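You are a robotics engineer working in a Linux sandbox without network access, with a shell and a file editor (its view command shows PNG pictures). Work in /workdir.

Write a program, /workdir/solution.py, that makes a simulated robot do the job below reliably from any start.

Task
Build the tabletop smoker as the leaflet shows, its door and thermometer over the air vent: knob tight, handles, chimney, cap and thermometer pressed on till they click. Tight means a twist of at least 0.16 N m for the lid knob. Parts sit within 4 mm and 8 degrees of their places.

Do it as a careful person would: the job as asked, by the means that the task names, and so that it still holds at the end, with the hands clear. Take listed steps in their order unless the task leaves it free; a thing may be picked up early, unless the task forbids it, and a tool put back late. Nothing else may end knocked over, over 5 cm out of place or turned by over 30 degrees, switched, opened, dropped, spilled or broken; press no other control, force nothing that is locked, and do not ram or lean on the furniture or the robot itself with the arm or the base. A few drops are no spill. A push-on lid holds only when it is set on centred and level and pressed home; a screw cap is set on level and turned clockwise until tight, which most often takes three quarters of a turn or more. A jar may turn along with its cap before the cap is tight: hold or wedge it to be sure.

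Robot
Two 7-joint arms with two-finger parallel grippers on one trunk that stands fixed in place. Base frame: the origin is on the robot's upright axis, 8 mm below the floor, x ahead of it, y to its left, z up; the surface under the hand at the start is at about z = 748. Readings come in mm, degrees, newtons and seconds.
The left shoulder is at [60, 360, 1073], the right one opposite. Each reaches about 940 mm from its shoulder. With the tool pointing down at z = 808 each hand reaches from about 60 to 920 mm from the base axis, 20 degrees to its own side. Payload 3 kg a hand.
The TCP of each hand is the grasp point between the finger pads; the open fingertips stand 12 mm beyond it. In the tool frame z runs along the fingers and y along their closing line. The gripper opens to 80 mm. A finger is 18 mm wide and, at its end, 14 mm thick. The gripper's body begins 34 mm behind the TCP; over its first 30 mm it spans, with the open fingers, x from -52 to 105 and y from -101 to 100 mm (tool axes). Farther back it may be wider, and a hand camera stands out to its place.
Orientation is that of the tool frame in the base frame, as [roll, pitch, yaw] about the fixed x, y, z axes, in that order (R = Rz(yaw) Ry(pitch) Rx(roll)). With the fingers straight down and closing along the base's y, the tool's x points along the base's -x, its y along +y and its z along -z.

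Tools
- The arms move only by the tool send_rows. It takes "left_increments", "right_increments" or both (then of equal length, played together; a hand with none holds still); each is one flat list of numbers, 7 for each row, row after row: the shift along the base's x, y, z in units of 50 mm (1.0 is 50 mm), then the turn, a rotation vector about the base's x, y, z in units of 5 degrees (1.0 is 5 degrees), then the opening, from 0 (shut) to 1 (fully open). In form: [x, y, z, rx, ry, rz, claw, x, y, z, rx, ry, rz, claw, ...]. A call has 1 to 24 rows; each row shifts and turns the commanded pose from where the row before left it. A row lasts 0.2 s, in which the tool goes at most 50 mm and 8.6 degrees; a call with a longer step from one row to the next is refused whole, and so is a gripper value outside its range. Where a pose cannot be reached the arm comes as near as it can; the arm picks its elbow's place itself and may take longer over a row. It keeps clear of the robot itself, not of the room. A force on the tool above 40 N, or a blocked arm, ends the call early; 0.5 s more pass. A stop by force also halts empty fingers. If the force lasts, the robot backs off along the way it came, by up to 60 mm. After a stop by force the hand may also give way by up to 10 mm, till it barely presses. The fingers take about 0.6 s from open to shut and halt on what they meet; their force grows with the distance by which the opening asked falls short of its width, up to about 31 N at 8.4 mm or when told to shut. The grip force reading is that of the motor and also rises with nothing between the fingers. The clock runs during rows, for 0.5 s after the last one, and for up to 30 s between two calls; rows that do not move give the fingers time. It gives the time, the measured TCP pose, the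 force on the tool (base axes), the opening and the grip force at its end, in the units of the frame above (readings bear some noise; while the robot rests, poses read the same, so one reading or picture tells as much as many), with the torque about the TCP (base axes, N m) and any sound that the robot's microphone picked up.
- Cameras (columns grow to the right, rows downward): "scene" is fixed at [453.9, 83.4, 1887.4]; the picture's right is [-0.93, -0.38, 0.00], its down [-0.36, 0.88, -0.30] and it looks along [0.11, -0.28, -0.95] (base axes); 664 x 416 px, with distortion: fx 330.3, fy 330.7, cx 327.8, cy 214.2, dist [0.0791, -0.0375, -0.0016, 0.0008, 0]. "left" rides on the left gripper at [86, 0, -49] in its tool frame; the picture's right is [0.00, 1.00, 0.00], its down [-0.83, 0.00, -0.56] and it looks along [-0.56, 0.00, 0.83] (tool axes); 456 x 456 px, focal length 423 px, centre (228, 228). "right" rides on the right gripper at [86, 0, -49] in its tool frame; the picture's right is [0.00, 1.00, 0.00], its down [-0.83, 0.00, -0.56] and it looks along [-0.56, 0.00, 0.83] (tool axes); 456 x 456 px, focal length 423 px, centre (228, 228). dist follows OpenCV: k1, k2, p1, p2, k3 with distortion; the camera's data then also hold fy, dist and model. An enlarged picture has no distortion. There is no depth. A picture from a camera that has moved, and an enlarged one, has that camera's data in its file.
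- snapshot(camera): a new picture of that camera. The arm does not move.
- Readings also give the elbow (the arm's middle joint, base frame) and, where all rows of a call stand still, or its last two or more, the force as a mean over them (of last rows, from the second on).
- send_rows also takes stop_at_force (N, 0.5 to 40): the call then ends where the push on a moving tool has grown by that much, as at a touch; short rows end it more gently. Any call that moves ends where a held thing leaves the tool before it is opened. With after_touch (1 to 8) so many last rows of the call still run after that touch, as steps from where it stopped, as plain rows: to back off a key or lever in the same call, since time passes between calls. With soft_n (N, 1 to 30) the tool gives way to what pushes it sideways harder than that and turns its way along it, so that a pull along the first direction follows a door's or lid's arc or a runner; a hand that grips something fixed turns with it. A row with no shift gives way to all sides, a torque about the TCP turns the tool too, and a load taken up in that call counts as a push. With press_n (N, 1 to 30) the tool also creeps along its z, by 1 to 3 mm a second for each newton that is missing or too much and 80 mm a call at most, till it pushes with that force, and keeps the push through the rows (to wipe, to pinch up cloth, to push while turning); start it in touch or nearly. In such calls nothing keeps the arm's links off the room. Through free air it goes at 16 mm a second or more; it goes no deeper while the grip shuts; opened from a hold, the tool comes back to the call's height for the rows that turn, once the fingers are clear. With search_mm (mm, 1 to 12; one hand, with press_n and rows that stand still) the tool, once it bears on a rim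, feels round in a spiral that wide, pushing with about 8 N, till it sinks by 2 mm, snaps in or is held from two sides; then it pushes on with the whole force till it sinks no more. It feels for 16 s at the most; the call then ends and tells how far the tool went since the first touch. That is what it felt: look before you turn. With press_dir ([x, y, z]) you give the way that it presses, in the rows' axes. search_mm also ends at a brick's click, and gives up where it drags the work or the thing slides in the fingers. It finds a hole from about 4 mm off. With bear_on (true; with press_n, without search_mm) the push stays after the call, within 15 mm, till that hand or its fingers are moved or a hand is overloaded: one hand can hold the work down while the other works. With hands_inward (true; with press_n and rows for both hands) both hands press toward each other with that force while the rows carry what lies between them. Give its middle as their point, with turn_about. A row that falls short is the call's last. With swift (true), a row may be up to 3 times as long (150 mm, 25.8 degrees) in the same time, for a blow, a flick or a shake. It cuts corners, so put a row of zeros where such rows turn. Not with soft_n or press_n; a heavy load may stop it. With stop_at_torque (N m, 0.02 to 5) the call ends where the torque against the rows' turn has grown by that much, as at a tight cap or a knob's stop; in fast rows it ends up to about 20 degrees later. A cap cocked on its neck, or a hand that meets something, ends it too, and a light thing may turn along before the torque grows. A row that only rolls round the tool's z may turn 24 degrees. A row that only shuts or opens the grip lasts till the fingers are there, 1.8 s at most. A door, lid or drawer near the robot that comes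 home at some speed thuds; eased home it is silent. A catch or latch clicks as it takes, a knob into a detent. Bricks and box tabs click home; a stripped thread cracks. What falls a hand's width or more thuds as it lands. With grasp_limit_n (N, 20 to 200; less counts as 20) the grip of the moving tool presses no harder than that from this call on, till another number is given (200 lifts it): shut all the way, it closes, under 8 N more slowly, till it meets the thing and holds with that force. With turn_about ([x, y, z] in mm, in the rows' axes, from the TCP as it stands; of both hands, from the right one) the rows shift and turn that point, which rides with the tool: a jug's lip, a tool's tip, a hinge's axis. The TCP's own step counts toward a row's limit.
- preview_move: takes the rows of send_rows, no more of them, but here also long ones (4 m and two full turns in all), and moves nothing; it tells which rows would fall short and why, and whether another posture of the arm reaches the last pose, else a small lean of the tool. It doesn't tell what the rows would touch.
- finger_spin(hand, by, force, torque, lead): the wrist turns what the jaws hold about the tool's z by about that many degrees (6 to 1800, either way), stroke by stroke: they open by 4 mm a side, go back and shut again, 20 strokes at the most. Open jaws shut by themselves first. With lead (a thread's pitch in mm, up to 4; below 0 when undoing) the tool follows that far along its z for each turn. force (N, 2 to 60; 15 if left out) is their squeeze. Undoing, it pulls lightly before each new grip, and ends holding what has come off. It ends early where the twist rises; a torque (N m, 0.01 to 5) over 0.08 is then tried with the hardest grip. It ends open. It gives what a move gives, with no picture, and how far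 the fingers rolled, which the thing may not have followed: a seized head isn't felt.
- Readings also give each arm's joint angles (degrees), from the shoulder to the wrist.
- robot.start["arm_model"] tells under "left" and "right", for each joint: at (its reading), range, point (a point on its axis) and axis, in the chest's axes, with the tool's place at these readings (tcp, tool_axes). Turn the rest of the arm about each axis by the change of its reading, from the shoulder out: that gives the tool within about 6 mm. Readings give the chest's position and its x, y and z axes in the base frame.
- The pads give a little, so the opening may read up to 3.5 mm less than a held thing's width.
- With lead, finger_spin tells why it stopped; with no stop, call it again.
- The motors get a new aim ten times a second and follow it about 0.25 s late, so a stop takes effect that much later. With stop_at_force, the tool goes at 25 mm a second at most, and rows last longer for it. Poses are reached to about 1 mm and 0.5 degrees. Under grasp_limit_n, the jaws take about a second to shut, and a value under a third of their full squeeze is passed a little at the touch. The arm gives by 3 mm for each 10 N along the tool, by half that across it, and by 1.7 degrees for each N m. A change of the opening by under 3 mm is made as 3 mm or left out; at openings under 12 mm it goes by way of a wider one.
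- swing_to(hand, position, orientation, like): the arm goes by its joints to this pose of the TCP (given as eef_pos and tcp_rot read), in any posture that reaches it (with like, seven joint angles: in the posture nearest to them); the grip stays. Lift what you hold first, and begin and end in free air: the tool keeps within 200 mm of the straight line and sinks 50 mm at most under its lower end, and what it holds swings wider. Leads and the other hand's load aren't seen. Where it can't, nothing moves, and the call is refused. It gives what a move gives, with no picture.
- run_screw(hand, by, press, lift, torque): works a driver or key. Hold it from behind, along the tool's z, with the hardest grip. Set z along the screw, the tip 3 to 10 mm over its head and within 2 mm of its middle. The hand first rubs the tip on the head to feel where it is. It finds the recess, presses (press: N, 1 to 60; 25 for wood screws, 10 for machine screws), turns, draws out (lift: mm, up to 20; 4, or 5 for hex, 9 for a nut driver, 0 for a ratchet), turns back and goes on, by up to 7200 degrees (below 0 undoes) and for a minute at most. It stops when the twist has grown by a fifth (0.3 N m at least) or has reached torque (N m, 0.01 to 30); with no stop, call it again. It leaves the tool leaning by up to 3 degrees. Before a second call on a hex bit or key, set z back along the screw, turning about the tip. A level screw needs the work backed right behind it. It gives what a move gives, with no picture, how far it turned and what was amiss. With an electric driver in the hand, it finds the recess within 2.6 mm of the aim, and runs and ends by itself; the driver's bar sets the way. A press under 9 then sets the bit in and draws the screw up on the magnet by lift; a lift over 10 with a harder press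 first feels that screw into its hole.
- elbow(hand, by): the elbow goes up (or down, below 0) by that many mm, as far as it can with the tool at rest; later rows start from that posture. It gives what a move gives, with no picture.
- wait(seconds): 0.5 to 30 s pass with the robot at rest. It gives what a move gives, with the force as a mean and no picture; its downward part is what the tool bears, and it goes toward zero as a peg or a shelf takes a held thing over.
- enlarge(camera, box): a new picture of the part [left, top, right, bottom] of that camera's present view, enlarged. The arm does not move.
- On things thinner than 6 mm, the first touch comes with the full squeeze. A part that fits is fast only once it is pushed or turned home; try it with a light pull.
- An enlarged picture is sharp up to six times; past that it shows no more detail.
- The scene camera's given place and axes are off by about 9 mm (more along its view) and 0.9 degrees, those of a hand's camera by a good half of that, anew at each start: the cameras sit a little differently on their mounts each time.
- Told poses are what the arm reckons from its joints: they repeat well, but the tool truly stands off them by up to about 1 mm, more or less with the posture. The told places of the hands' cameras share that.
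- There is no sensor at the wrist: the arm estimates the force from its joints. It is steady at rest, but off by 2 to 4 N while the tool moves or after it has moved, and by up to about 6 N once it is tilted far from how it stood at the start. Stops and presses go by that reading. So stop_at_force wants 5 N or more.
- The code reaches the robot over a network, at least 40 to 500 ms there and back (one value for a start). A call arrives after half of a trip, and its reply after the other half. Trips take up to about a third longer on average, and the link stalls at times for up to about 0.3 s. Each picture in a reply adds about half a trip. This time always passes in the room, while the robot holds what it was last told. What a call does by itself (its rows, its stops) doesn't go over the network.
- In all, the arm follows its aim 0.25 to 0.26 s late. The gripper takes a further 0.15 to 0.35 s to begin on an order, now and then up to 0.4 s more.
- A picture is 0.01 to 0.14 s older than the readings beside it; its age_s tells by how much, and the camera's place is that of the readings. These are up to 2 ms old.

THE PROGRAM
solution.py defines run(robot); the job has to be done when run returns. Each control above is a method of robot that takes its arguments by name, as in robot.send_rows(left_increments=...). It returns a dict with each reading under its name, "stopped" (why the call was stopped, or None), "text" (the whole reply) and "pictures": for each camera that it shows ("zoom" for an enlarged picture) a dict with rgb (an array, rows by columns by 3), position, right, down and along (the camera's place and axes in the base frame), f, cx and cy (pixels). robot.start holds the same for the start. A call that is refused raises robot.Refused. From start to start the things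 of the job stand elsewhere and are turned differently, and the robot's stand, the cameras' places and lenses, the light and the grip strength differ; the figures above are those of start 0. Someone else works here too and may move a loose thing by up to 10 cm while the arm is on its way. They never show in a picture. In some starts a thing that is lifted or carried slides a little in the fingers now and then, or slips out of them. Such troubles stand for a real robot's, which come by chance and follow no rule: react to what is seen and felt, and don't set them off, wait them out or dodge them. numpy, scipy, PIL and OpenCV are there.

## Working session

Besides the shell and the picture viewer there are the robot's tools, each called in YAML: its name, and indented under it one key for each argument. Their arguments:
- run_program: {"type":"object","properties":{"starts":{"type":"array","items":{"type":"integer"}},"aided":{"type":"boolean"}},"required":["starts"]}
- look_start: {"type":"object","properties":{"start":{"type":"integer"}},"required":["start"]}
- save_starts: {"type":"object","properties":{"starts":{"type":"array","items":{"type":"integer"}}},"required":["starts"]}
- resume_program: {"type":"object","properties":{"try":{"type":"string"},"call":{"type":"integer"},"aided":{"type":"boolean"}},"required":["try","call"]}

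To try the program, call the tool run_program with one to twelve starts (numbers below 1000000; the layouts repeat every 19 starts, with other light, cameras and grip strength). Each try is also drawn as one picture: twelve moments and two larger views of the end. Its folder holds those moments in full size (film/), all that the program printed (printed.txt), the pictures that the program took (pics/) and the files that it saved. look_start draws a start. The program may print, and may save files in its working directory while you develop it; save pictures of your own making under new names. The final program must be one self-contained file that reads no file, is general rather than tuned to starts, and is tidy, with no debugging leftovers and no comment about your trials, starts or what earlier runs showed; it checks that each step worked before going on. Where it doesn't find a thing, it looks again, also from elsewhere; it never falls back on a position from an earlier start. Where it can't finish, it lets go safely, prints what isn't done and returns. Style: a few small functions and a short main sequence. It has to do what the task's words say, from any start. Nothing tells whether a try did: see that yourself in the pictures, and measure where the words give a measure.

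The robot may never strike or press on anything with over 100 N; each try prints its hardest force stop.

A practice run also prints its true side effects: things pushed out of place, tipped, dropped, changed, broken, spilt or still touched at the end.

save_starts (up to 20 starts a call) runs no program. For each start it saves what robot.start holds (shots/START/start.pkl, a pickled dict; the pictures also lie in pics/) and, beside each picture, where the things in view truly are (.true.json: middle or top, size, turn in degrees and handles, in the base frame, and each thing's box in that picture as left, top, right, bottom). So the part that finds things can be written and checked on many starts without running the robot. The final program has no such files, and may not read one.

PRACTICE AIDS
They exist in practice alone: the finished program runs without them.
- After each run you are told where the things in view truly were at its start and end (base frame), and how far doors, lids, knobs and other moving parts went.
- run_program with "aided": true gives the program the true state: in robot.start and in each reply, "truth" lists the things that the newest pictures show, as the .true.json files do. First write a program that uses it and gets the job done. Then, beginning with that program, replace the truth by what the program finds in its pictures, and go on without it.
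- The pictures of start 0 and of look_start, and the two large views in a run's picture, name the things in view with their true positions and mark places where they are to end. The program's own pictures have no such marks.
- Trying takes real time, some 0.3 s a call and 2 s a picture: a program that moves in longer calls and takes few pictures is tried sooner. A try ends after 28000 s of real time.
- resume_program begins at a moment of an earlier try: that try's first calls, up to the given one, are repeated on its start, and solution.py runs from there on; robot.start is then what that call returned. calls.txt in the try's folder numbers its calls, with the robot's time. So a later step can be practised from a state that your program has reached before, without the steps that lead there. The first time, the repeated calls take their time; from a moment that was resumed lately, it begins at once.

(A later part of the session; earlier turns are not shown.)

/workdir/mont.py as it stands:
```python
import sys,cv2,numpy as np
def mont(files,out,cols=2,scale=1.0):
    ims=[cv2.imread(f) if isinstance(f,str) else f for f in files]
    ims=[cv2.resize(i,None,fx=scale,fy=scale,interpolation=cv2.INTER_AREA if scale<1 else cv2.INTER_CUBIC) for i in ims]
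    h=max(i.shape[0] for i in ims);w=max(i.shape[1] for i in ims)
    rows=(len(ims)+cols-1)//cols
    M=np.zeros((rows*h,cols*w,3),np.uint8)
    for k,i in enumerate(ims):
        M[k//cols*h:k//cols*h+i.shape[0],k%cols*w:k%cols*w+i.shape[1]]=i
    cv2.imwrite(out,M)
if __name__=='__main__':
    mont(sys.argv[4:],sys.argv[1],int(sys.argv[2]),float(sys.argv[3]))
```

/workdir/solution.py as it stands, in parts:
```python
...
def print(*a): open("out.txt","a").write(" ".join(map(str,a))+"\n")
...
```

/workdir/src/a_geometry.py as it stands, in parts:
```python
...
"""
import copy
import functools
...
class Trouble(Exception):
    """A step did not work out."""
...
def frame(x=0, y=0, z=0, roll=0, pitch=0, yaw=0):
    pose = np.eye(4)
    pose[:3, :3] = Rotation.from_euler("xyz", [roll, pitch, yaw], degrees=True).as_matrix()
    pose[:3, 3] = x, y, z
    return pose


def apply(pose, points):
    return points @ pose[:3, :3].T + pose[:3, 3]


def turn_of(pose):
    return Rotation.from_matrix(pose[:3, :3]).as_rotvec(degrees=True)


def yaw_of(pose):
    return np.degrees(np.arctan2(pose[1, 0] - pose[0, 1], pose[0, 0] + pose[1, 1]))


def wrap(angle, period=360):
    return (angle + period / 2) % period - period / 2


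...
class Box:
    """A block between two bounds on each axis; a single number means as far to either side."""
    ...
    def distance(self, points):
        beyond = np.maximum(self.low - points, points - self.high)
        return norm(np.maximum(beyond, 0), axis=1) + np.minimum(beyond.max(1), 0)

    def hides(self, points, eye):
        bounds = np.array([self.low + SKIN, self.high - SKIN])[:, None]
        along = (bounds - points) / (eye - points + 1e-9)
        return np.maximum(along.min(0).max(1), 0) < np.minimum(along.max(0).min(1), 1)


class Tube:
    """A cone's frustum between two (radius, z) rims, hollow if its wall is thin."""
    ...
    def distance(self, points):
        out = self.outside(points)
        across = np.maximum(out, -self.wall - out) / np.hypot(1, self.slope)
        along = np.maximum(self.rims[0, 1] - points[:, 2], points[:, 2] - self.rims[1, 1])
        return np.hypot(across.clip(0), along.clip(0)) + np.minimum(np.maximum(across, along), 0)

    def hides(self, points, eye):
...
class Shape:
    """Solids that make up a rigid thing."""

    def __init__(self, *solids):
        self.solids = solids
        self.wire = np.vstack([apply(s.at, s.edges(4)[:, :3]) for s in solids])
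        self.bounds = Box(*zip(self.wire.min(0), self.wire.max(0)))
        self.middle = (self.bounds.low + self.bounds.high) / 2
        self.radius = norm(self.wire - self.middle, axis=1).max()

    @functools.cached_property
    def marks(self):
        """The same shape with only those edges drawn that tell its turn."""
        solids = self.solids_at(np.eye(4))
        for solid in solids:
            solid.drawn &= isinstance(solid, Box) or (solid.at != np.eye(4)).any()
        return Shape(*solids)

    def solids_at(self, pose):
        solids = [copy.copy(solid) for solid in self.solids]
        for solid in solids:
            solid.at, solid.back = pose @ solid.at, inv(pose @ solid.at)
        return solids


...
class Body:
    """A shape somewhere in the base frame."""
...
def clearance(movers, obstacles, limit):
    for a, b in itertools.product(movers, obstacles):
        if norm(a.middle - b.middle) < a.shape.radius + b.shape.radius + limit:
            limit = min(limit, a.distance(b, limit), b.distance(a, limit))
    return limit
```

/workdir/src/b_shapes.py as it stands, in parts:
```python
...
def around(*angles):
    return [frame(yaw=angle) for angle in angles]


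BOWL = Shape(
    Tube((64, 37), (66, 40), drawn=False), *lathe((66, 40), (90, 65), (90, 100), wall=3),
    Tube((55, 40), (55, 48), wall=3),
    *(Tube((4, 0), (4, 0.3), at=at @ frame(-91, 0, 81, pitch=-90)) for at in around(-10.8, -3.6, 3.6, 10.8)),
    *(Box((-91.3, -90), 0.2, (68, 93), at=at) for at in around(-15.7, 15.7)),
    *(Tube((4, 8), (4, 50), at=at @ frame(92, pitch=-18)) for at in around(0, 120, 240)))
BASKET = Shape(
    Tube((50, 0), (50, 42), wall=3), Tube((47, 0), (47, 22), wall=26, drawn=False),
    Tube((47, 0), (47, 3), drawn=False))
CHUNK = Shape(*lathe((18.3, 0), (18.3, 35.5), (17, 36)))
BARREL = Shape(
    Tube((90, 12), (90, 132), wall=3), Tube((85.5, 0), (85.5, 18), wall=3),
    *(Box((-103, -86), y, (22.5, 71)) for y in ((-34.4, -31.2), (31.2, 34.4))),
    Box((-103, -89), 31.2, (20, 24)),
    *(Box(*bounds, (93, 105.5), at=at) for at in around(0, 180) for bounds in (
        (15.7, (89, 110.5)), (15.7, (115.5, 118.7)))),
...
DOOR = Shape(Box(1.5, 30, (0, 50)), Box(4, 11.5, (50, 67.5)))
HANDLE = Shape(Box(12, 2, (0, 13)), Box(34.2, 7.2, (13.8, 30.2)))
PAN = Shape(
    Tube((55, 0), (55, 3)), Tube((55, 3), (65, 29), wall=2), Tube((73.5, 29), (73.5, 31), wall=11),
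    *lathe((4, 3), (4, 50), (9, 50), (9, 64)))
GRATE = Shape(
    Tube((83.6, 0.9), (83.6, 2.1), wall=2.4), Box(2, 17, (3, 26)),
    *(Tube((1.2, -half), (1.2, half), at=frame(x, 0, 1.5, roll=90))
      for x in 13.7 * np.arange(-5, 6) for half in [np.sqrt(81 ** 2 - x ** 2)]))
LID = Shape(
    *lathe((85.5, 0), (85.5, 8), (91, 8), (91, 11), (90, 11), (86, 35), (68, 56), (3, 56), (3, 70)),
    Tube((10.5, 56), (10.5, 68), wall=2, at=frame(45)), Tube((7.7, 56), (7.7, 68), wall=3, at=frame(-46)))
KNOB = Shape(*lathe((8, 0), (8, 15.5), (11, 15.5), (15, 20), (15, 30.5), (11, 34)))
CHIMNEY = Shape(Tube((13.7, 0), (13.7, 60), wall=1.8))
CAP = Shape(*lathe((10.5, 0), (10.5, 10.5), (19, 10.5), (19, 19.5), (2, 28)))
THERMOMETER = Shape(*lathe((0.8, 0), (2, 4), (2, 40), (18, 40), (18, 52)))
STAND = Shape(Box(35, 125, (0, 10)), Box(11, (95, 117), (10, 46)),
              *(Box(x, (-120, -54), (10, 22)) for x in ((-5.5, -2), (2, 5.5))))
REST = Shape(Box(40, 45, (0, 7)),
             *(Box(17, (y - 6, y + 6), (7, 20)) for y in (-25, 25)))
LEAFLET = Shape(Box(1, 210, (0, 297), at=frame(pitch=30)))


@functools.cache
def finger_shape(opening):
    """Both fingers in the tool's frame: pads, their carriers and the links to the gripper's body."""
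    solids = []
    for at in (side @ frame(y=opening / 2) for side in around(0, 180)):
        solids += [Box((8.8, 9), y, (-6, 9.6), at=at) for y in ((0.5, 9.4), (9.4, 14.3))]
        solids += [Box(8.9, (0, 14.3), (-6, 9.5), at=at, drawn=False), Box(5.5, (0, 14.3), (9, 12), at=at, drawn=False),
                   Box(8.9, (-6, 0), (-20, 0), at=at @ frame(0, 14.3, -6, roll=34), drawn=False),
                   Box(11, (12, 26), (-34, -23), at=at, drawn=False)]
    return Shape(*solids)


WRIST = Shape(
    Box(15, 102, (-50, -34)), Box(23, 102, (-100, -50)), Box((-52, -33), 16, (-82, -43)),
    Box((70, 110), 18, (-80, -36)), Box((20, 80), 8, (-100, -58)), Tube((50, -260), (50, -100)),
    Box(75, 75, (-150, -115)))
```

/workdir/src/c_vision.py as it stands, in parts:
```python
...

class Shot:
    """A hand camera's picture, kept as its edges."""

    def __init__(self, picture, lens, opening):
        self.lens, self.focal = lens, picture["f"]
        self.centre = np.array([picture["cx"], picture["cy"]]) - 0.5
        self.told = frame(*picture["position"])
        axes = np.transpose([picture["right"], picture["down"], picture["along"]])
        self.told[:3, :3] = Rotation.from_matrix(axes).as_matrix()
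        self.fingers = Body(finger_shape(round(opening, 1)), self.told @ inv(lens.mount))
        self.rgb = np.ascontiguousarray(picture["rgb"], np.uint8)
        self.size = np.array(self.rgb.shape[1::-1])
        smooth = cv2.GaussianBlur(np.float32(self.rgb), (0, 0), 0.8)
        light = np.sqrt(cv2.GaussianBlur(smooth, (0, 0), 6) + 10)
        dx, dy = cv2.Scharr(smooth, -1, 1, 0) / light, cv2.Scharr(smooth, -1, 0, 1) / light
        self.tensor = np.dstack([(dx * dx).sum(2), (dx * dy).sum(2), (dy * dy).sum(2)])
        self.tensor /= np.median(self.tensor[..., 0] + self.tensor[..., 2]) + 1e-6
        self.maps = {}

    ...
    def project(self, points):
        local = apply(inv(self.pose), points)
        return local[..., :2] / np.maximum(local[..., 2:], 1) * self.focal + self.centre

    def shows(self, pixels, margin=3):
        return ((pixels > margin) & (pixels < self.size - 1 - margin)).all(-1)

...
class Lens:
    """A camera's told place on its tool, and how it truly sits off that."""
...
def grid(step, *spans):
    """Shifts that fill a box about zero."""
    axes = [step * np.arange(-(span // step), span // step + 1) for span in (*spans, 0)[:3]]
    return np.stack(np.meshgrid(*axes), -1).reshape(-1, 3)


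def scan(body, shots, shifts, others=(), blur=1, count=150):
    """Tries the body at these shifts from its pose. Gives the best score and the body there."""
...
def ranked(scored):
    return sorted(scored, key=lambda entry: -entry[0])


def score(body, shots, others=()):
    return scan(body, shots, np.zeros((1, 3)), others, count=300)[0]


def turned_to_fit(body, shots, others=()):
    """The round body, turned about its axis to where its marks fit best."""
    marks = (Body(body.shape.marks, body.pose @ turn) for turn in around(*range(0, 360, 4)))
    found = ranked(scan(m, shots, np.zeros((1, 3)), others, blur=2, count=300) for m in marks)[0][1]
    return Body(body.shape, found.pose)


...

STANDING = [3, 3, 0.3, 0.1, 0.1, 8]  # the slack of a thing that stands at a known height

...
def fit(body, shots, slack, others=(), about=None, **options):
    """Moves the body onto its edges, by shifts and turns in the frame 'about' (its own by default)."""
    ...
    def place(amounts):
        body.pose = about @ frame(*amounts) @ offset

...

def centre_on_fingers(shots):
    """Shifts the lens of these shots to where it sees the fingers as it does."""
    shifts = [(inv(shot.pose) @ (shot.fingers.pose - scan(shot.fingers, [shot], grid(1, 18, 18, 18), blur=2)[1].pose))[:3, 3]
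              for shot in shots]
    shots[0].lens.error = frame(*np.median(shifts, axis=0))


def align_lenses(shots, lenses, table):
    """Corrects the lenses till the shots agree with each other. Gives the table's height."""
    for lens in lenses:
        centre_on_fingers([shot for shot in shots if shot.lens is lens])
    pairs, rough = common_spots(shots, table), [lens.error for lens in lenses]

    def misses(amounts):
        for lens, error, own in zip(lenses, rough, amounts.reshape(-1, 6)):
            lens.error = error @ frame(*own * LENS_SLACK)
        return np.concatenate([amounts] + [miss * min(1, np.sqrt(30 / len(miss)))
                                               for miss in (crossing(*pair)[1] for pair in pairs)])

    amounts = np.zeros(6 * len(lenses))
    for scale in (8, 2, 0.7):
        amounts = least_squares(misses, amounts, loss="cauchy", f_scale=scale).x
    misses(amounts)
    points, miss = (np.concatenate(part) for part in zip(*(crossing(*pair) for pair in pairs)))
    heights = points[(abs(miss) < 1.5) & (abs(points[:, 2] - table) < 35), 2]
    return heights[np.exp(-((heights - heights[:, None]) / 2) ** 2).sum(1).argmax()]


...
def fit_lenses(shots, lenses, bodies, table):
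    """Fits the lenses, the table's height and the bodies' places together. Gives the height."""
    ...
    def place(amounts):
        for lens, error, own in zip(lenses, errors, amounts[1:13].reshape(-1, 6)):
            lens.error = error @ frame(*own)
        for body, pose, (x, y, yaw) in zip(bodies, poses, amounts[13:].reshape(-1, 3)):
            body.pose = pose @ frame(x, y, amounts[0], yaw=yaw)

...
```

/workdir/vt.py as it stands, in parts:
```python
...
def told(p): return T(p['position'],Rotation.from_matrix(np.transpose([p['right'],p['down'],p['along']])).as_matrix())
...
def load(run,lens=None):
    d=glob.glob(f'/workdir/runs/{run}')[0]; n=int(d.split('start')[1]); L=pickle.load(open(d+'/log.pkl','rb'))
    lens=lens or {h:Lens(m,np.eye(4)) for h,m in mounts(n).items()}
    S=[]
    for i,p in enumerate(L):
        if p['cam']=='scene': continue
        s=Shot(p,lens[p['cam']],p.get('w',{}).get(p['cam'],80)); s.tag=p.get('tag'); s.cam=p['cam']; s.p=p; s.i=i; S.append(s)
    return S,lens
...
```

View /workdir/pics/a.png

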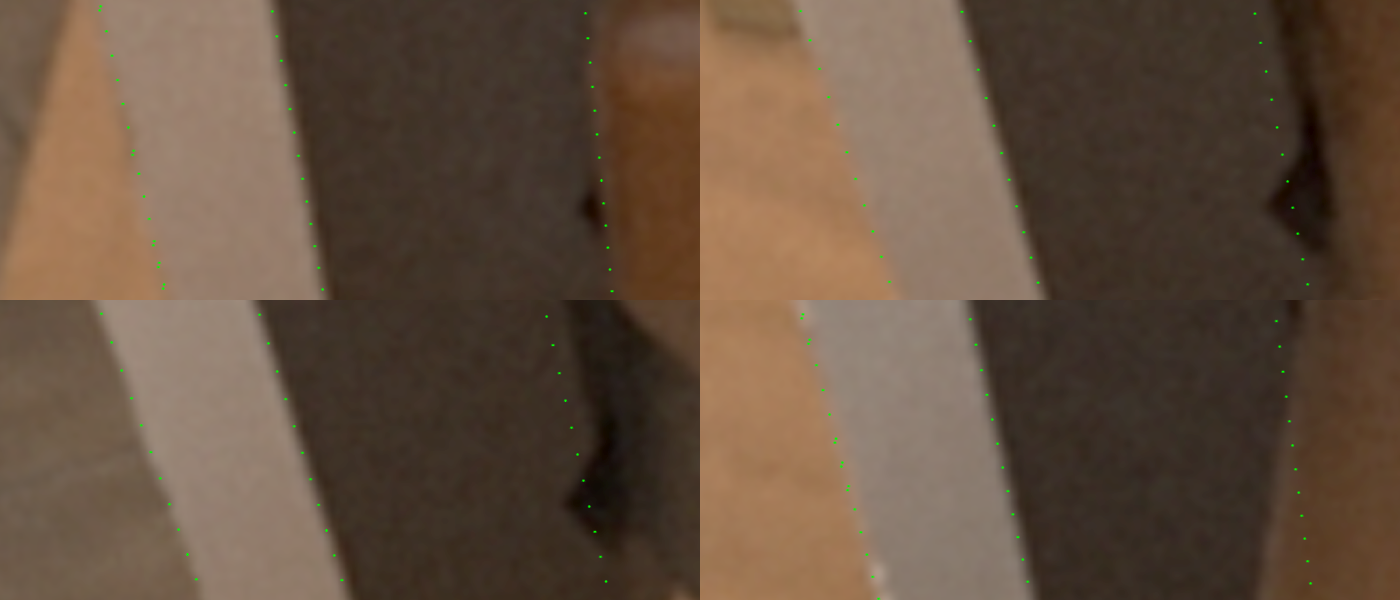

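```bash
cd /workdir && python3 - <<'EOF'
p='/workdir/src/b_shapes.py'; s=open(p).read()
s=s.replace("for at in (side @ frame(y=opening / 2) for side in around(0, 180)):","for at in (np.diag([1, side, 1, 1]) @ frame(y=opening / 2) for side in (1, -1)):").replace("(0.5, 9.4)","(0, 9.4)")
s=s.replace("Tube((10.5, 56), (10.5, 68), wall=2, at=frame(45)), Tube((7.7, 56), (7.7, 68), wall=3, at=frame(-46)))","""Tube((10.5, 56), (10.5, 68), wall=2, at=frame(45)), Tube((9, 56), (9, 60), at=frame(45), drawn=False),
    Tube((7.7, 56), (7.7, 68), wall=3, at=frame(-46)), Tube((6, 56), (6, 60), at=frame(-46), drawn=False))""")
s=s.replace("LEAFLET = Shape(Box(1, 210, (0, 297), at=frame(pitch=30)))\n","LEAFLET = Shape(Box(1, 210, (0, 297), at=frame(pitch=30)))\nTABLE = Shape(Box((0, 1200), 1100, (-60, -0.5), drawn=False))\n")
s+='''FOREARM = Shape(Tube((70, -150), (70, 300), at=frame(pitch=-90)))
'''
open(p,'w').write(s)
p='/workdir/src/a_geometry.py'; s=open(p).read()
a=s.index("    @functools.cached_property\n    def marks"); b=s.index("    def solids_at")
s=s[:a]+'''    @functools.cache
    def drawing(self, marks):
        """The same shape, drawn by the marks that tell its turn or else by its round rest."""
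        solids = self.solids_at(np.eye(4))
        for solid in solids:
            solid.drawn &= marks == (isinstance(solid, Box) or (solid.at != np.eye(4)).any())
        return Shape(*solids)

'''+s[b:]
open(p,'w').write(s)
p='/workdir/src/c_vision.py'; s=open(p).read()
a=s.index("def turned_to_fit"); b=s.index("STANDING = ")
s=s[:a]+'''def turned_to_fit(body, shots, others=(), span=180):
    """The round body, turned about its axis to where its marks fit best."""
    marks = (Body(body.shape.drawing(True), body.pose @ turn) for turn in around(*range(-span, span, 2)))
    return Body(body.shape, max(marks, key=lambda turned: score(turned, shots, others)).pose)


def brownness(body, shots):
    """The share of the body's picture that is about as brown as the table."""
    brown = [False]
    for shot in shots:
        pixels = shot.project(body.middle + 0.7 * (apply(body.pose, body.shape.wire) - body.middle))
        column, row = np.int32(pixels[shot.shows(pixels)]).T
        red, _, blue = shot.rgb[row, column].T + 5.0
        brown.extend(red > 1.35 * blue)
    return np.mean(brown)


def search(shape, poses, span, shots, others=()):
    """Looks for the shape within a span of each pose. Gives scores and bodies, the best first."""
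    rough = ranked(scan(Body(shape, pose), shots, grid(4, span, span), others, blur=3, count=90) for pose in poses)
    found = [scan(body, shots, grid(1, 6, 6), others)[1] for _, body in rough[:12]]
    for body in found:
        fit(body, shots, STANDING, others, about=frame(*body.pose[:3, 3]))
    return ranked((score(body, shots, others), body) for body in found)


'''+s[b:]
s=s.replace('''        self.told = frame(*picture["position"])
        axes = np.transpose([picture["right"], picture["down"], picture["along"]])
        self.told[:3, :3] = Rotation.from_matrix(axes).as_matrix()
''','''        self.told = camera_pose(picture)
''').replace('''class Shot:''','''def camera_pose(picture):
    pose = frame(*picture["position"])
    pose[:3, :3] = Rotation.from_matrix(np.transpose([picture[k] for k in ("right", "down", "along")])).as_matrix()
    return pose


class Shot:''')
a=s.index("def centre_on_fingers"); b=s.index("def align_lenses")
s=s[:a]+'''def centre_on_fingers(shots):
    """Shifts the lens of these shots to the place from which the fingers look as they do."""
    shifts = []
    for shot in shots:
        seen = scan(shot.fingers, [shot], grid(0.8, 18, 18, 18), blur=2)[1]
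        shifts.append((shot.fingers.middle - seen.middle) @ shot.pose[:3, :3])
    shots[0].lens.error = frame(*np.median(shifts, axis=0))


'''+s[b:]
open(p,'w').write(s)
EOF
cat > src/d_arm.py <<'EOF'


# ---------------------------------------------------------------- moving

DOWN = frame(pitch=180)
DOWNWARD = [0, 0, -1]
NEAREST, FARTHEST = 232, 717  # from the shoulder to the wrist
MOST_SPIN = 148  # of the hand, either way from the middle of its range


def tool_pose(position, yaw, tilt=0):
    """Fingers down, and leaning by the tilt away from the camera, which looks along the yaw."""
    return frame(*position, pitch=-tilt, yaw=yaw) @ DOWN


def raised(pose, height):
    return frame(z=height) @ pose


class Arm:
    """One arm with its latest readings."""

    def __init__(self, robot, name):
        self.robot, self.name, self.side = robot, name, 1 if name == "left" else -1
        self.shoulder = np.array([60, 360 * self.side, 1073])
        self.clicked = False
        self.note(robot.start)
        self.opening = min(self.width, 80)
        self.lens = Lens(inv(self.pose) @ camera_pose(robot.start["pictures"][name]), np.eye(4))
        self.home = tool_pose([390, 590 * self.side, 1200], 35 * self.side)

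    def note(self, reply):
        self.pose = frame(*reply[self.name + "_eef_pos"], *reply[self.name + "_tcp_rot"])
        self.width, self.joints = reply[self.name + "_width"], reply[self.name + "_joint angles"]
        self.push, self.twist = reply[self.name + "_ft_force"][2], reply[self.name + "_ft_torque"][2]
        self.clicked |= any("heard" in line and "snap" in line for line in reply["text"].splitlines())
        return reply["stopped"]

    def shoot(self):
        self.note(self.robot.wait(seconds=0.5))
        return Shot(self.robot.snapshot(camera=self.name)["pictures"][self.name], self.lens, self.width)

    def send(self, steps, **options):
        """Plays steps of a shift and a turn each. Gives why they were stopped, if they were."""
        rows = [[*step[:3] / 50, *step[3:] / 5, self.opening / 80] for step in steps]
        for first in range(0, len(rows), 24):
            increments = {self.name + "_increments": np.ravel(rows[first:first + 24]).tolist()}
            stopped = self.note(self.robot.send_rows(**increments, **options))
            if stopped:
                return stopped
        return None

    def follow(self, *poses, pace=45, **options):
        """Goes through the poses, at most by the pace in a row."""
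        steps = []
        for before, after in zip((self.pose, *poses), poses):
            step = np.r_[after[:3, 3] - before[:3, 3], turn_of(after @ inv(before))]
            count = int(max(norm(step[:3]) / pace, norm(step[3:]) / 8.4)) + 1
            steps += [step / count] * count
        return self.send(steps, **options)

    def move(self, *poses, **options):
        stopped = self.follow(*poses, **options)
        if stopped:
            raise Trouble(f"the {self.name} hand was stopped: {stopped}")

    def aim(self, pose):
        """Takes out what is left of the way to a pose near by."""
        for _ in range(3):
            if norm(self.pose[:3, 3] - pose[:3, 3]) < 0.4 and norm(turn_of(inv(self.pose) @ pose)) < 0.4:
                break
            self.move(pose, pace=10)

    def stay(self, rows, **options):
        return self.send(np.zeros((rows, 6)), **options)

    def jaws(self, opening):
        if opening != self.opening:
            self.opening = opening
            self.stay(3)

    def wrist(self, pose):
        """From the shoulder to the middle of the wrist."""
        axis = pose[:3, 2]
        flange = pose[:3, 3] - 207 * axis - self.shoulder
        outward = flange * [1, 1, 0]
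        outward -= (outward @ axis) * axis
        return flange - 88 * outward / norm(outward)

    def polar(self, pose):
        """Radius, bearing, height, spin and lean of a pose, seen from the shoulder."""
        x, y, z = pose[:3, 3] - self.shoulder
        bearing, yaw = np.degrees(np.arctan2(y, x)), yaw_of(pose @ DOWN)
        lean = turn_of(frame(yaw=-yaw) @ pose @ DOWN)
        return np.r_[np.hypot(x, y), bearing, z, wrap(yaw - bearing + 45 * self.side), lean]

    def from_polar(self, polar):
        """That pose, or the nearest to it within reach."""
        radius, bearing, z, spin = polar[:4]
        pose = frame(*self.shoulder, yaw=bearing) @ frame(radius, 0, z, yaw=spin - 45 * self.side)
        pose[:3, :3] = pose[:3, :3] @ Rotation.from_rotvec(polar[4:], degrees=True).as_matrix() @ DOWN[:3, :3]
        wrist = self.wrist(pose)
        out = norm(wrist[:2])
        allowed = np.clip(out, *np.sqrt((np.square([NEAREST, FARTHEST]) - wrist[2] ** 2).clip(0)))
        pose[:2, 3] += wrist[:2] * (allowed / out - 1)
        return pose

    def strain(self, pose):
        """How awkward a pose is for the arm: infinite if out of reach."""
        stretch, spin = norm(self.wrist(pose)), abs(self.polar(pose)[3])
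        if not NEAREST < stretch < FARTHEST or spin > MOST_SPIN:
            return np.inf
        return max(0, stretch - 690, 270 - stretch) / 4 + (spin / 90) ** 2

    def bodies(self, pose, opening):
        """The fingers, the hand and the forearm at a pose."""
        wrist = self.wrist(pose)
        forearm = frame(*self.shoulder + wrist, yaw=np.degrees(np.arctan2(wrist[1], wrist[0])))
        return [Body(finger_shape(round(opening)), pose), Body(WRIST, pose), Body(FOREARM, forearm)]

    def leg(self, start, end):
        change = abs(end - start)
        count = int(max(norm(change[:3] * [1, 12, 1]) / 40,
                        (abs((end - start)[[1, 3]].sum()) + norm(change[4:])) / 8)) + 1
        return [self.from_polar(polar) for polar in np.linspace(start, end, count + 1)]

    def travel(self, goal, obstacles, load=None):
        """Goes up, across and down to the goal, no higher than is needed to clear everything."""
        def is_clear(pose):
            carried = [Body(load.shape, pose @ load.pose)] if load else []
            return clearance(self.bodies(pose, max(self.width, self.opening)) + carried, obstacles, 25) >= 25

        start, end = self.polar(self.pose), self.polar(goal)
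        for height in np.arange(min(start[2], end[2]), max(start[2], end[2], 130) + 25, 25):
            over = [np.r_[polar[:2], max(polar[2], height), polar[3:]] for polar in (start, end)]
            if all(is_clear(pose) for pose in self.leg(*over)):
                break
        corners = [start, *over, end]
        poses = [pose for a, b in zip(corners, corners[1:]) for pose in self.leg(a, b)[1:]]
        self.move(*poses, pace=30 if load else 48)

    def park(self, obstacles):
        """Leaves the table to the other arm and straightens the elbow."""
        if norm(self.pose[:3, 3] - self.home[:3, 3]) > 20:
            self.travel(self.home, obstacles)
        if abs(self.joints[2]) > 20:
            orientation = Rotation.from_matrix(self.home[:3, :3]).as_euler("xyz", degrees=True)
            with contextlib.suppress(self.robot.Refused):
                self.note(self.robot.swing_to(hand=self.name, position=self.home[:3, 3].tolist(),
                                              orientation=orientation.tolist(), like=[-35, -29, 0, 128, 0, 80, 0]))
EOF
sed -i 's/^import copy/import contextlib\nimport copy/' src/a_geometry.py
cat > src/e_parts.py <<'EOF'


# ---------------------------------------------------------------- the leaflet

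@dataclass(eq=False)
class Grip:
    """Where the middle of the pads goes on a part; they close along that frame's y."""
    at: np.ndarray
    width: float
    opening: float
    cost: float = 0


@dataclass(eq=False)
class Part:
    name: str
    shape: Shape
    host: str  # the part that takes it
    seat: np.ndarray  # its place in the host's frame
    depth: float  # of its way in, from the first possible touch
    symmetry: int  # the turn after which it is the same again
    grips: list
    fastening: str = "loose"


ROUND = 15


def centre_grips(z, width):
    return [Grip(frame(x, 0, z), width, width + 16, cost=4 * abs(x)) for x in (0, -4, 4)]


HANDLE_GRIPS = [Grip(frame(side * x, 0, z), 16, 21, cost)
                for side in (1, -1) for x, z, cost in ((27, 28, 0), (32, 25, 2))]
PARTS = [
    Part("basket", BASKET, "bowl", frame(z=40), 8, ROUND, [Grip(frame(0, 48.5, 36), 3, 22)]),
    Part("chunk", CHUNK, "basket", frame(z=3), 20, ROUND, [Grip(frame(z=32), 36.5, 48)]),
    Part("barrel", BARREL, "bowl", frame(z=88), 12, 360,
         [Grip(at @ frame(0, 88.5, 123), 3, 20) for at in around(*range(0, 360, 10))]),
    Part("door", DOOR, "barrel", frame(-97, 0, 24), 47, 180,
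         [Grip(frame(x, 0, z), 24, 38, cost) for x in (-4, 4) for z, cost in ((62, 0), (66, 3))]),
    Part("left handle", HANDLE, "barrel", frame(0, 113, 92.5), 13, 180, HANDLE_GRIPS, "push"),
    Part("right handle", HANDLE, "barrel", frame(0, -113, 92.5), 13, 180, HANDLE_GRIPS, "push"),
    Part("pan", PAN, "barrel", frame(z=39), 35, ROUND,
         [Grip(frame(z=z), 18, 36, cost) for z, cost in ((61, 0), (65, 5))]),
    Part("grate", GRATE, "barrel", frame(z=112), 20, 180,
         [Grip(frame(z=18, yaw=90), 4, 22), Grip(frame(z=19), 34, 48, cost=6)]),
    Part("lid", LID, "barrel", frame(z=124), 8, 360,
         [Grip(at @ frame(z=67.5), 6, 22) for at in around(*range(0, 180, 15))]),
    Part("knob", KNOB, "lid", frame(z=60), 10, ROUND, centre_grips(25, 30), "screw"),
    Part("chimney", CHIMNEY, "lid", frame(45, 0, 56), 12, ROUND, centre_grips(49, 27.5), "press"),
    Part("cap", CAP, "chimney", frame(z=50), 10, ROUND, centre_grips(18, 38), "press"),
    Part("thermometer", THERMOMETER, "lid", frame(-46, 0, 28), 40, ROUND, centre_grips(48, 36), "press")]

# What there is to find at first: the shape, the turns to try for one that isn't round, and what it holds.
LAYOUT = {
    "barrel": (BARREL, None, {}), "bowl": (BOWL, None, {}), "lid": (LID, None, {}),
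    "pan": (PAN, [0], {}), "grate": (GRATE, None, {}), "basket": (BASKET, [0], {}),
    "stand": (STAND, range(-56, 57, 8), {"thermometer": (0, 105, 10), "chimney": (0, 45, 10),
                                         "cap": (0, -12, 10), "door": (0, -88, 10)}),
    "rest": (REST, range(-90, 90, 15), {"left handle": (0, 25, 7), "right handle": (0, -25, 7)}),
    "chunk": (CHUNK, [0], {}), "knob": (KNOB, [0], {})}
SHAPES = {part.name: part.shape for part in PARTS}
EOF
cat > src/f_bench.py <<'EOF'


# ---------------------------------------------------------------- knowing where things are

# The left hand's x, y, z, yaw and tilt for a look over the table; the right hand mirrors them.
SURVEY = [(420, 560, 1200, 15, -12), (420, 320, 1200, 0, -4), (450, 80, 1200, -10, -14), (700, 250, 1180, 80, -10),
          (640, 360, 1130, 0, -20), (720, 420, 1180, -90, -2), (620, 300, 1150, -180, -25)]
LOOKING = 44  # the opening at which a hand's camera sees both fingers whole
SURE = 0.2  # the score from which a thing counts as seen


def cheapest(options, surcharge):
    """The best of (cost, option) pairs; the surcharge is only worked out where it can matter."""
    least, choice = np.inf, None
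    for cost, option in sorted(options, key=lambda entry: entry[0]):
        if cost >= least:
            break
        cost += surcharge(option)
        if cost < least:
            least, choice = cost, option
    return choice


class Bench:
    """The arms, and what is known of the things on the table."""

    def __init__(self, robot):
        self.arms = [Arm(robot, name) for name in ("left", "right")]
        self.table, self.things = 740, {}

    def others(self, *names):
        return [Body(TABLE, frame(z=self.table))] + [body for name, body in self.things.items() if name not in names]

    def use(self, arm):
        for other in self.arms:
            if other is not arm or abs(arm.joints[2]) > 40:
                other.park(self.others())

    def overview(self):
        shots = []
        for arm in self.arms:
            self.use(arm)
            arm.opening = LOOKING
            for x, y, z, yaw, tilt in SURVEY:
                arm.travel(tool_pose([x, y * arm.side, z], yaw * arm.side, tilt), self.others())
                shots.append(arm.shoot())
        return shots

    def is_free(self, body):
        """Whether the body stands apart from all that is known."""
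        return all(norm((body.pose - other.pose)[:2, 3]) > 0.8 * sum(b.shape.bounds.high[:2].min() for b in (body, other))
                   for other in self.things.values())

    def find(self, name, shots):
        """Looks for a standing thing all over the table."""
        shape, turns, contents = LAYOUT[name]
        whole = shape.drawing(False) if turns is None else Shape(
            *shape.solids, *(s for part, at in contents.items() for s in SHAPES[part].solids_at(frame(*at))))
        poses = [frame(x, y, self.table, yaw=yaw)
                 for x in range(350, 1000, 200) for y in range(-800, 700, 200) for yaw in turns or [0]]
        for mark, body in search(whole, poses, 104, shots, self.others()):
            if mark > SURE and self.is_free(body) and (name != "knob" or brownness(body, shots) > 0.7):
                body.shape = shape
                self.things[name] = turned_to_fit(body, shots, self.others()) if turns is None else body
                self.things.update({part: Body(SHAPES[part], body.pose @ frame(*at)) for part, at in contents.items()})
                return

    def survey(self):
        shots, lenses = self.overview(), [arm.lens for arm in self.arms]
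        self.table = align_lenses(shots, lenses, self.table)
        for name in LAYOUT:
            self.find(name, shots)
        self.table = fit_lenses(shots, lenses, list(self.things.values()), self.table)

    def look(self, arm, name, yaw, distance, tilt=-20):
        """A shot of a thing from about that side and distance."""
        body, others = self.things[name], self.others(name)
        points = apply(body.pose, body.shape.wire[::3])
        options = []
        for turn, lean, farther in itertools.product(range(-180, 180, 20), (0, -10, 10, 20, 35), (0, 50, 100, 170)):
            pose = tool_pose(body.middle, yaw + turn, tilt + lean)
            pose = pose @ frame(*-apply(arm.lens.mount, np.array([0, 0, distance + farther])))
            options.append((arm.strain(pose) + abs(turn) / 15 + abs(lean) / 5 + farther / 15, pose))

        def hindrance(pose):
            if clearance(arm.bodies(pose, 80), self.others(), 30) < 30:
                return np.inf
            eye = (pose @ arm.lens.mount)[:3, 3]
            return 40 * np.any([other.hides(points, eye) for other in others], axis=0).mean()

        pose = cheapest(options, hindrance)
        if pose is None:
            raise Trouble(f"the {arm.name} hand finds no view of the {name}")
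        arm.opening = 80
        arm.travel(pose, self.others())
        return arm.shoot()

    def locate(self, name, shots, slack=STANDING):
        """Fits a thing anew near its known place. Tells whether it is there."""
        others = self.others(name)
        body = scan(self.things[name], shots, grid(0.5, 5, 5), others, count=300)[1]
        fit(body, shots, slack, others)
        seen = score(body, shots[-1:], others) > SURE
        if seen:
            self.things[name] = body
        return seen


# ---------------------------------------------------------------- choosing a grasp

APPROACH = 35  # the straight way down to a part, and to the mouth of its seat


@dataclass
class Grasp:
    arm: Arm
    grip: Grip
    hold: np.ndarray  # the tool's pose in the part's frame
    turn: np.ndarray  # of the part in its seat


def holds(grip):
    """The tool's poses for a grip, each with its cost."""
    for flip, tilt in itertools.product((0, 180), (0, 8, -8, 16, -16, 24, -24, 32, -32, 40, -40, -47)):
        yield grip.cost + abs(tilt) / 4, grip.at @ tool_pose([0, 0, 0], flip, tilt) @ frame(z=-3)


def risk(arm, pose, opening, obstacles):
    """The cost of how narrowly the hand gets down to a pose."""
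    ways = [arm.bodies(raised(pose, height), opening) for height in (0, 25, 60)]
    fingers = clearance([way[0] for way in ways], obstacles, 4)
    hand = clearance([body for way in ways for body in way[1:]], obstacles, 15) if fingers > 0.8 else 0
    return 8 / fingers + 60 / hand - 6 if hand > 2.5 else np.inf


def choose_grasp(bench, part, seat, arms):
    """The arm and grasp that best take the part from where it is to the seat."""
    body, others = bench.things[part.name], bench.others(part.name)
    turns, options = around(*range(0, 360, part.symmetry)), []

    def ends(arm, grip, hold, pose, lift):
        for turn in turns:
            tool = pose @ turn @ hold
            strain = max(arm.strain(tool), arm.strain(raised(tool, lift)))
            if strain < np.inf:
                obstacles = others + [Body(part.shape, pose)]
                yield strain, turn, functools.cache(functools.partial(risk, arm, tool, grip.opening, obstacles))

    for arm, grip in itertools.product(arms, part.grips):
        for cost, hold in holds(grip):
            for take, put in itertools.product(ends(arm, grip, hold, body.pose, APPROACH),
                                               ends(arm, grip, hold, seat, part.depth + 15)):
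                options.append((cost + take[0] + put[0], (arm, grip, hold, take, put)))
    choice = cheapest(options, lambda option: option[3][2]() + option[4][2]())
    if choice is None:
        return None
    arm, grip, hold, take, put = choice
    return Grasp(arm, grip, take[1] @ hold, put[1] @ inv(take[1]))
EOF
cat > t4.py <<'EOF'
from vt import *
import json
from multiprocessing import Pool
class R: pass
def one(n):
    r=R(); r.start=pickle.load(open(f'shots/{n}/start.pkl','rb')); b=Bench(r)
    W=bodies([t for c in('scene','left','right') for t in json.load(open(f'shots/{n}/pics/000_{c}.true.json'))['things']])
    W['left handle']=W.pop('handle'); W['right handle']=W.pop('handle2'); b.things=W; b.table=W['bowl'].pose[2,3]; out=f'{n}: '; t=time.time()
    for p in PARTS:
        seat=W[p.host].pose@p.seat
        if p.name in W:
            g=choose_grasp(b,p,seat,b.arms)
            if g is None: out+=f'{p.name}:NONE '
            else:
                a,c=W[p.name].pose@g.hold,seat@g.turn@g.hold; o=b.others(p.name)
                k=risk(g.arm,a,g.grip.opening,b.others()),risk(g.arm,c,g.grip.opening,o+[Body(p.shape,seat)])
                out+=f"{p.name[:4]}:{g.arm.name[0]}{-np.degrees(np.arcsin(a[2,0])):.0f}"+(f"({k[0]:.0f},{k[1]:.0f})" if max(k)>4 else '')+('*' if g.grip.cost else '')+' '
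        W[p.name]=Body(p.shape,seat)
    return out+f'{time.time()-t:.0f}s'
with Pool(2) as p:
    for o in p.imap(one,range(19)): print(o,flush=True)
EOF
export OMP_NUM_THREADS=1 OPENBLAS_NUM_THREADS=1; python3 t4.py
```

```text
0: bask:r0 chun:r0 barr:r0 door:r-24 left:r24(0,8)* righ:r24(0,8)* pan:r0* grat:r8 lid:r0 chim:r0 cap:r0 ther:r0 27s
1: bask:r0 chun:l0 barr:l0 door:r16(0,6) left:r24(1,8)* righ:r24(2,8)* pan:r0* grat:l0 lid:r8 knob:r8 chim:l8 cap:l8 ther:r0 29s
2: bask:r0 chun:l0 barr:l0 door:r16(0,6) left:r24(1,8)* right handle:NONE pan:r0* grat:l0 lid:r8 knob:r-47 chim:l8 cap:l16 ther:r0 26s
3: bask:l0 chun:l0 barr:l0 door:r16(0,6) left handle:NONE right handle:NONE pan:r-8(0,5)* grat:l0 lid:r8 knob:r16 chim:l8 cap:l8 ther:r0 25s
4: bask:r0 chun:l0 barr:l0 door:r16(0,6) left:r24(9,8)* right handle:NONE pan:r-8(0,5)* grat:l0 lid:r8 chim:l16 cap:l16 ther:r0 28s
5: bask:l0 chun:l0 barr:l0 door:r16(0,6) left:r24(1,8)* right handle:NONE pan:r-8(0,5)* grat:l0 lid:r16(4,4) knob:r16 chim:l0 cap:l0 ther:l0 28s
6: bask:l0 chun:r0 barr:l0 door:r16(0,6) left:r24(1,8)* right handle:NONE pan:r0* grat:l0 lid:r0 knob:r0 chim:r16 cap:r16 ther:r8 22s
7: bask:r0 chun:r0 barr:l0 door:r16(0,6) left:r24(13,8)* righ:r24(4,8)* pan:r0* grat:r8 lid:r0 knob:r0 chim:r16 cap:r16 ther:r0 18s
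8: bask:r0 chun:r0 barr:r24 door:r-24 left:r24(1,8)* righ:r24(0,8)* pan:r0* grat:r-32* lid:r0 knob:r0 chim:r0 cap:r0 ther:r8 24s
9: bask:l0 chun:l0 barr:l0 door:r16(0,6) left:r24(13,8)* right handle:NONE pan:r-8(0,5)* grat:l0 lid:r16(4,4) knob:r16 chim:l0 cap:l0 ther:l0 27s
10: bask:r0 chun:l0 barr:l0 door:r16(0,6) left:r24(9,8)* righ:r24(0,8)* pan:r-8(0,5)* grat:l0 lid:r8 knob:r16 chim:l8 cap:l16 ther:l0 27s
11: bask:r0 chun:r0 barr:l24 door:r-24 left:r24(2,8)* righ:r24(0,8)* pan:r0* grat:l16* lid:r0 knob:l24 chim:r0 cap:r0 ther:r0 24s
12: bask:r0 chun:l0 barr:l0 door:r16(0,6) left handle:NONE right handle:NONE pan:r0* grat:l0 lid:r0 knob:r8 chim:l8 cap:l8 ther:r0 21s
13: bask:r0 chun:r0 barr:r0 door:r-24 left handle:NONE right handle:NONE pan:r0* grat:r8 lid:r0 knob:r0 chim:r0 cap:r0 ther:r0 22s
14: bask:r0 chun:r0 barr:r0 door:r-24 left:r24(1,8)* righ:r24(0,8)* pan:r0* grat:r16 lid:r0 knob:r0 chim:r0 cap:r0 ther:r0 24s
15: bask:r0 chun:r0 barr:l0 door:l16(0,6) left handle:NONE righ:r24(2,8)* pan:r0* grat:l16* lid:r8 knob:r8 chim:r24 cap:r24 ther:r8 26s
16: bask:r0 chun:l0 barr:l0 door:r16(0,6) left handle:NONE righ:r24(0,8)* pan:r0* grat:l0 lid:r8 knob:r24 chim:l16 cap:l16 ther:r8 28s
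17: bask:l0 chun:l0 barr:l0 door:r16(0,6) left:r24(0,8)* righ:r24(0,8)* pan:r-8(0,5)* grat:l0 lid:r16(4,4) knob:r16 chim:l16 cap:l16 ther:l0 25s
18: bask:r0 chun:l0 barr:l0 door:r16(0,6) left:r24(2,8)* right handle:NONE pan:r0* grat:l0 lid:r8 knob:r8 chim:l16 cap:l16 ther:r0 22s
```

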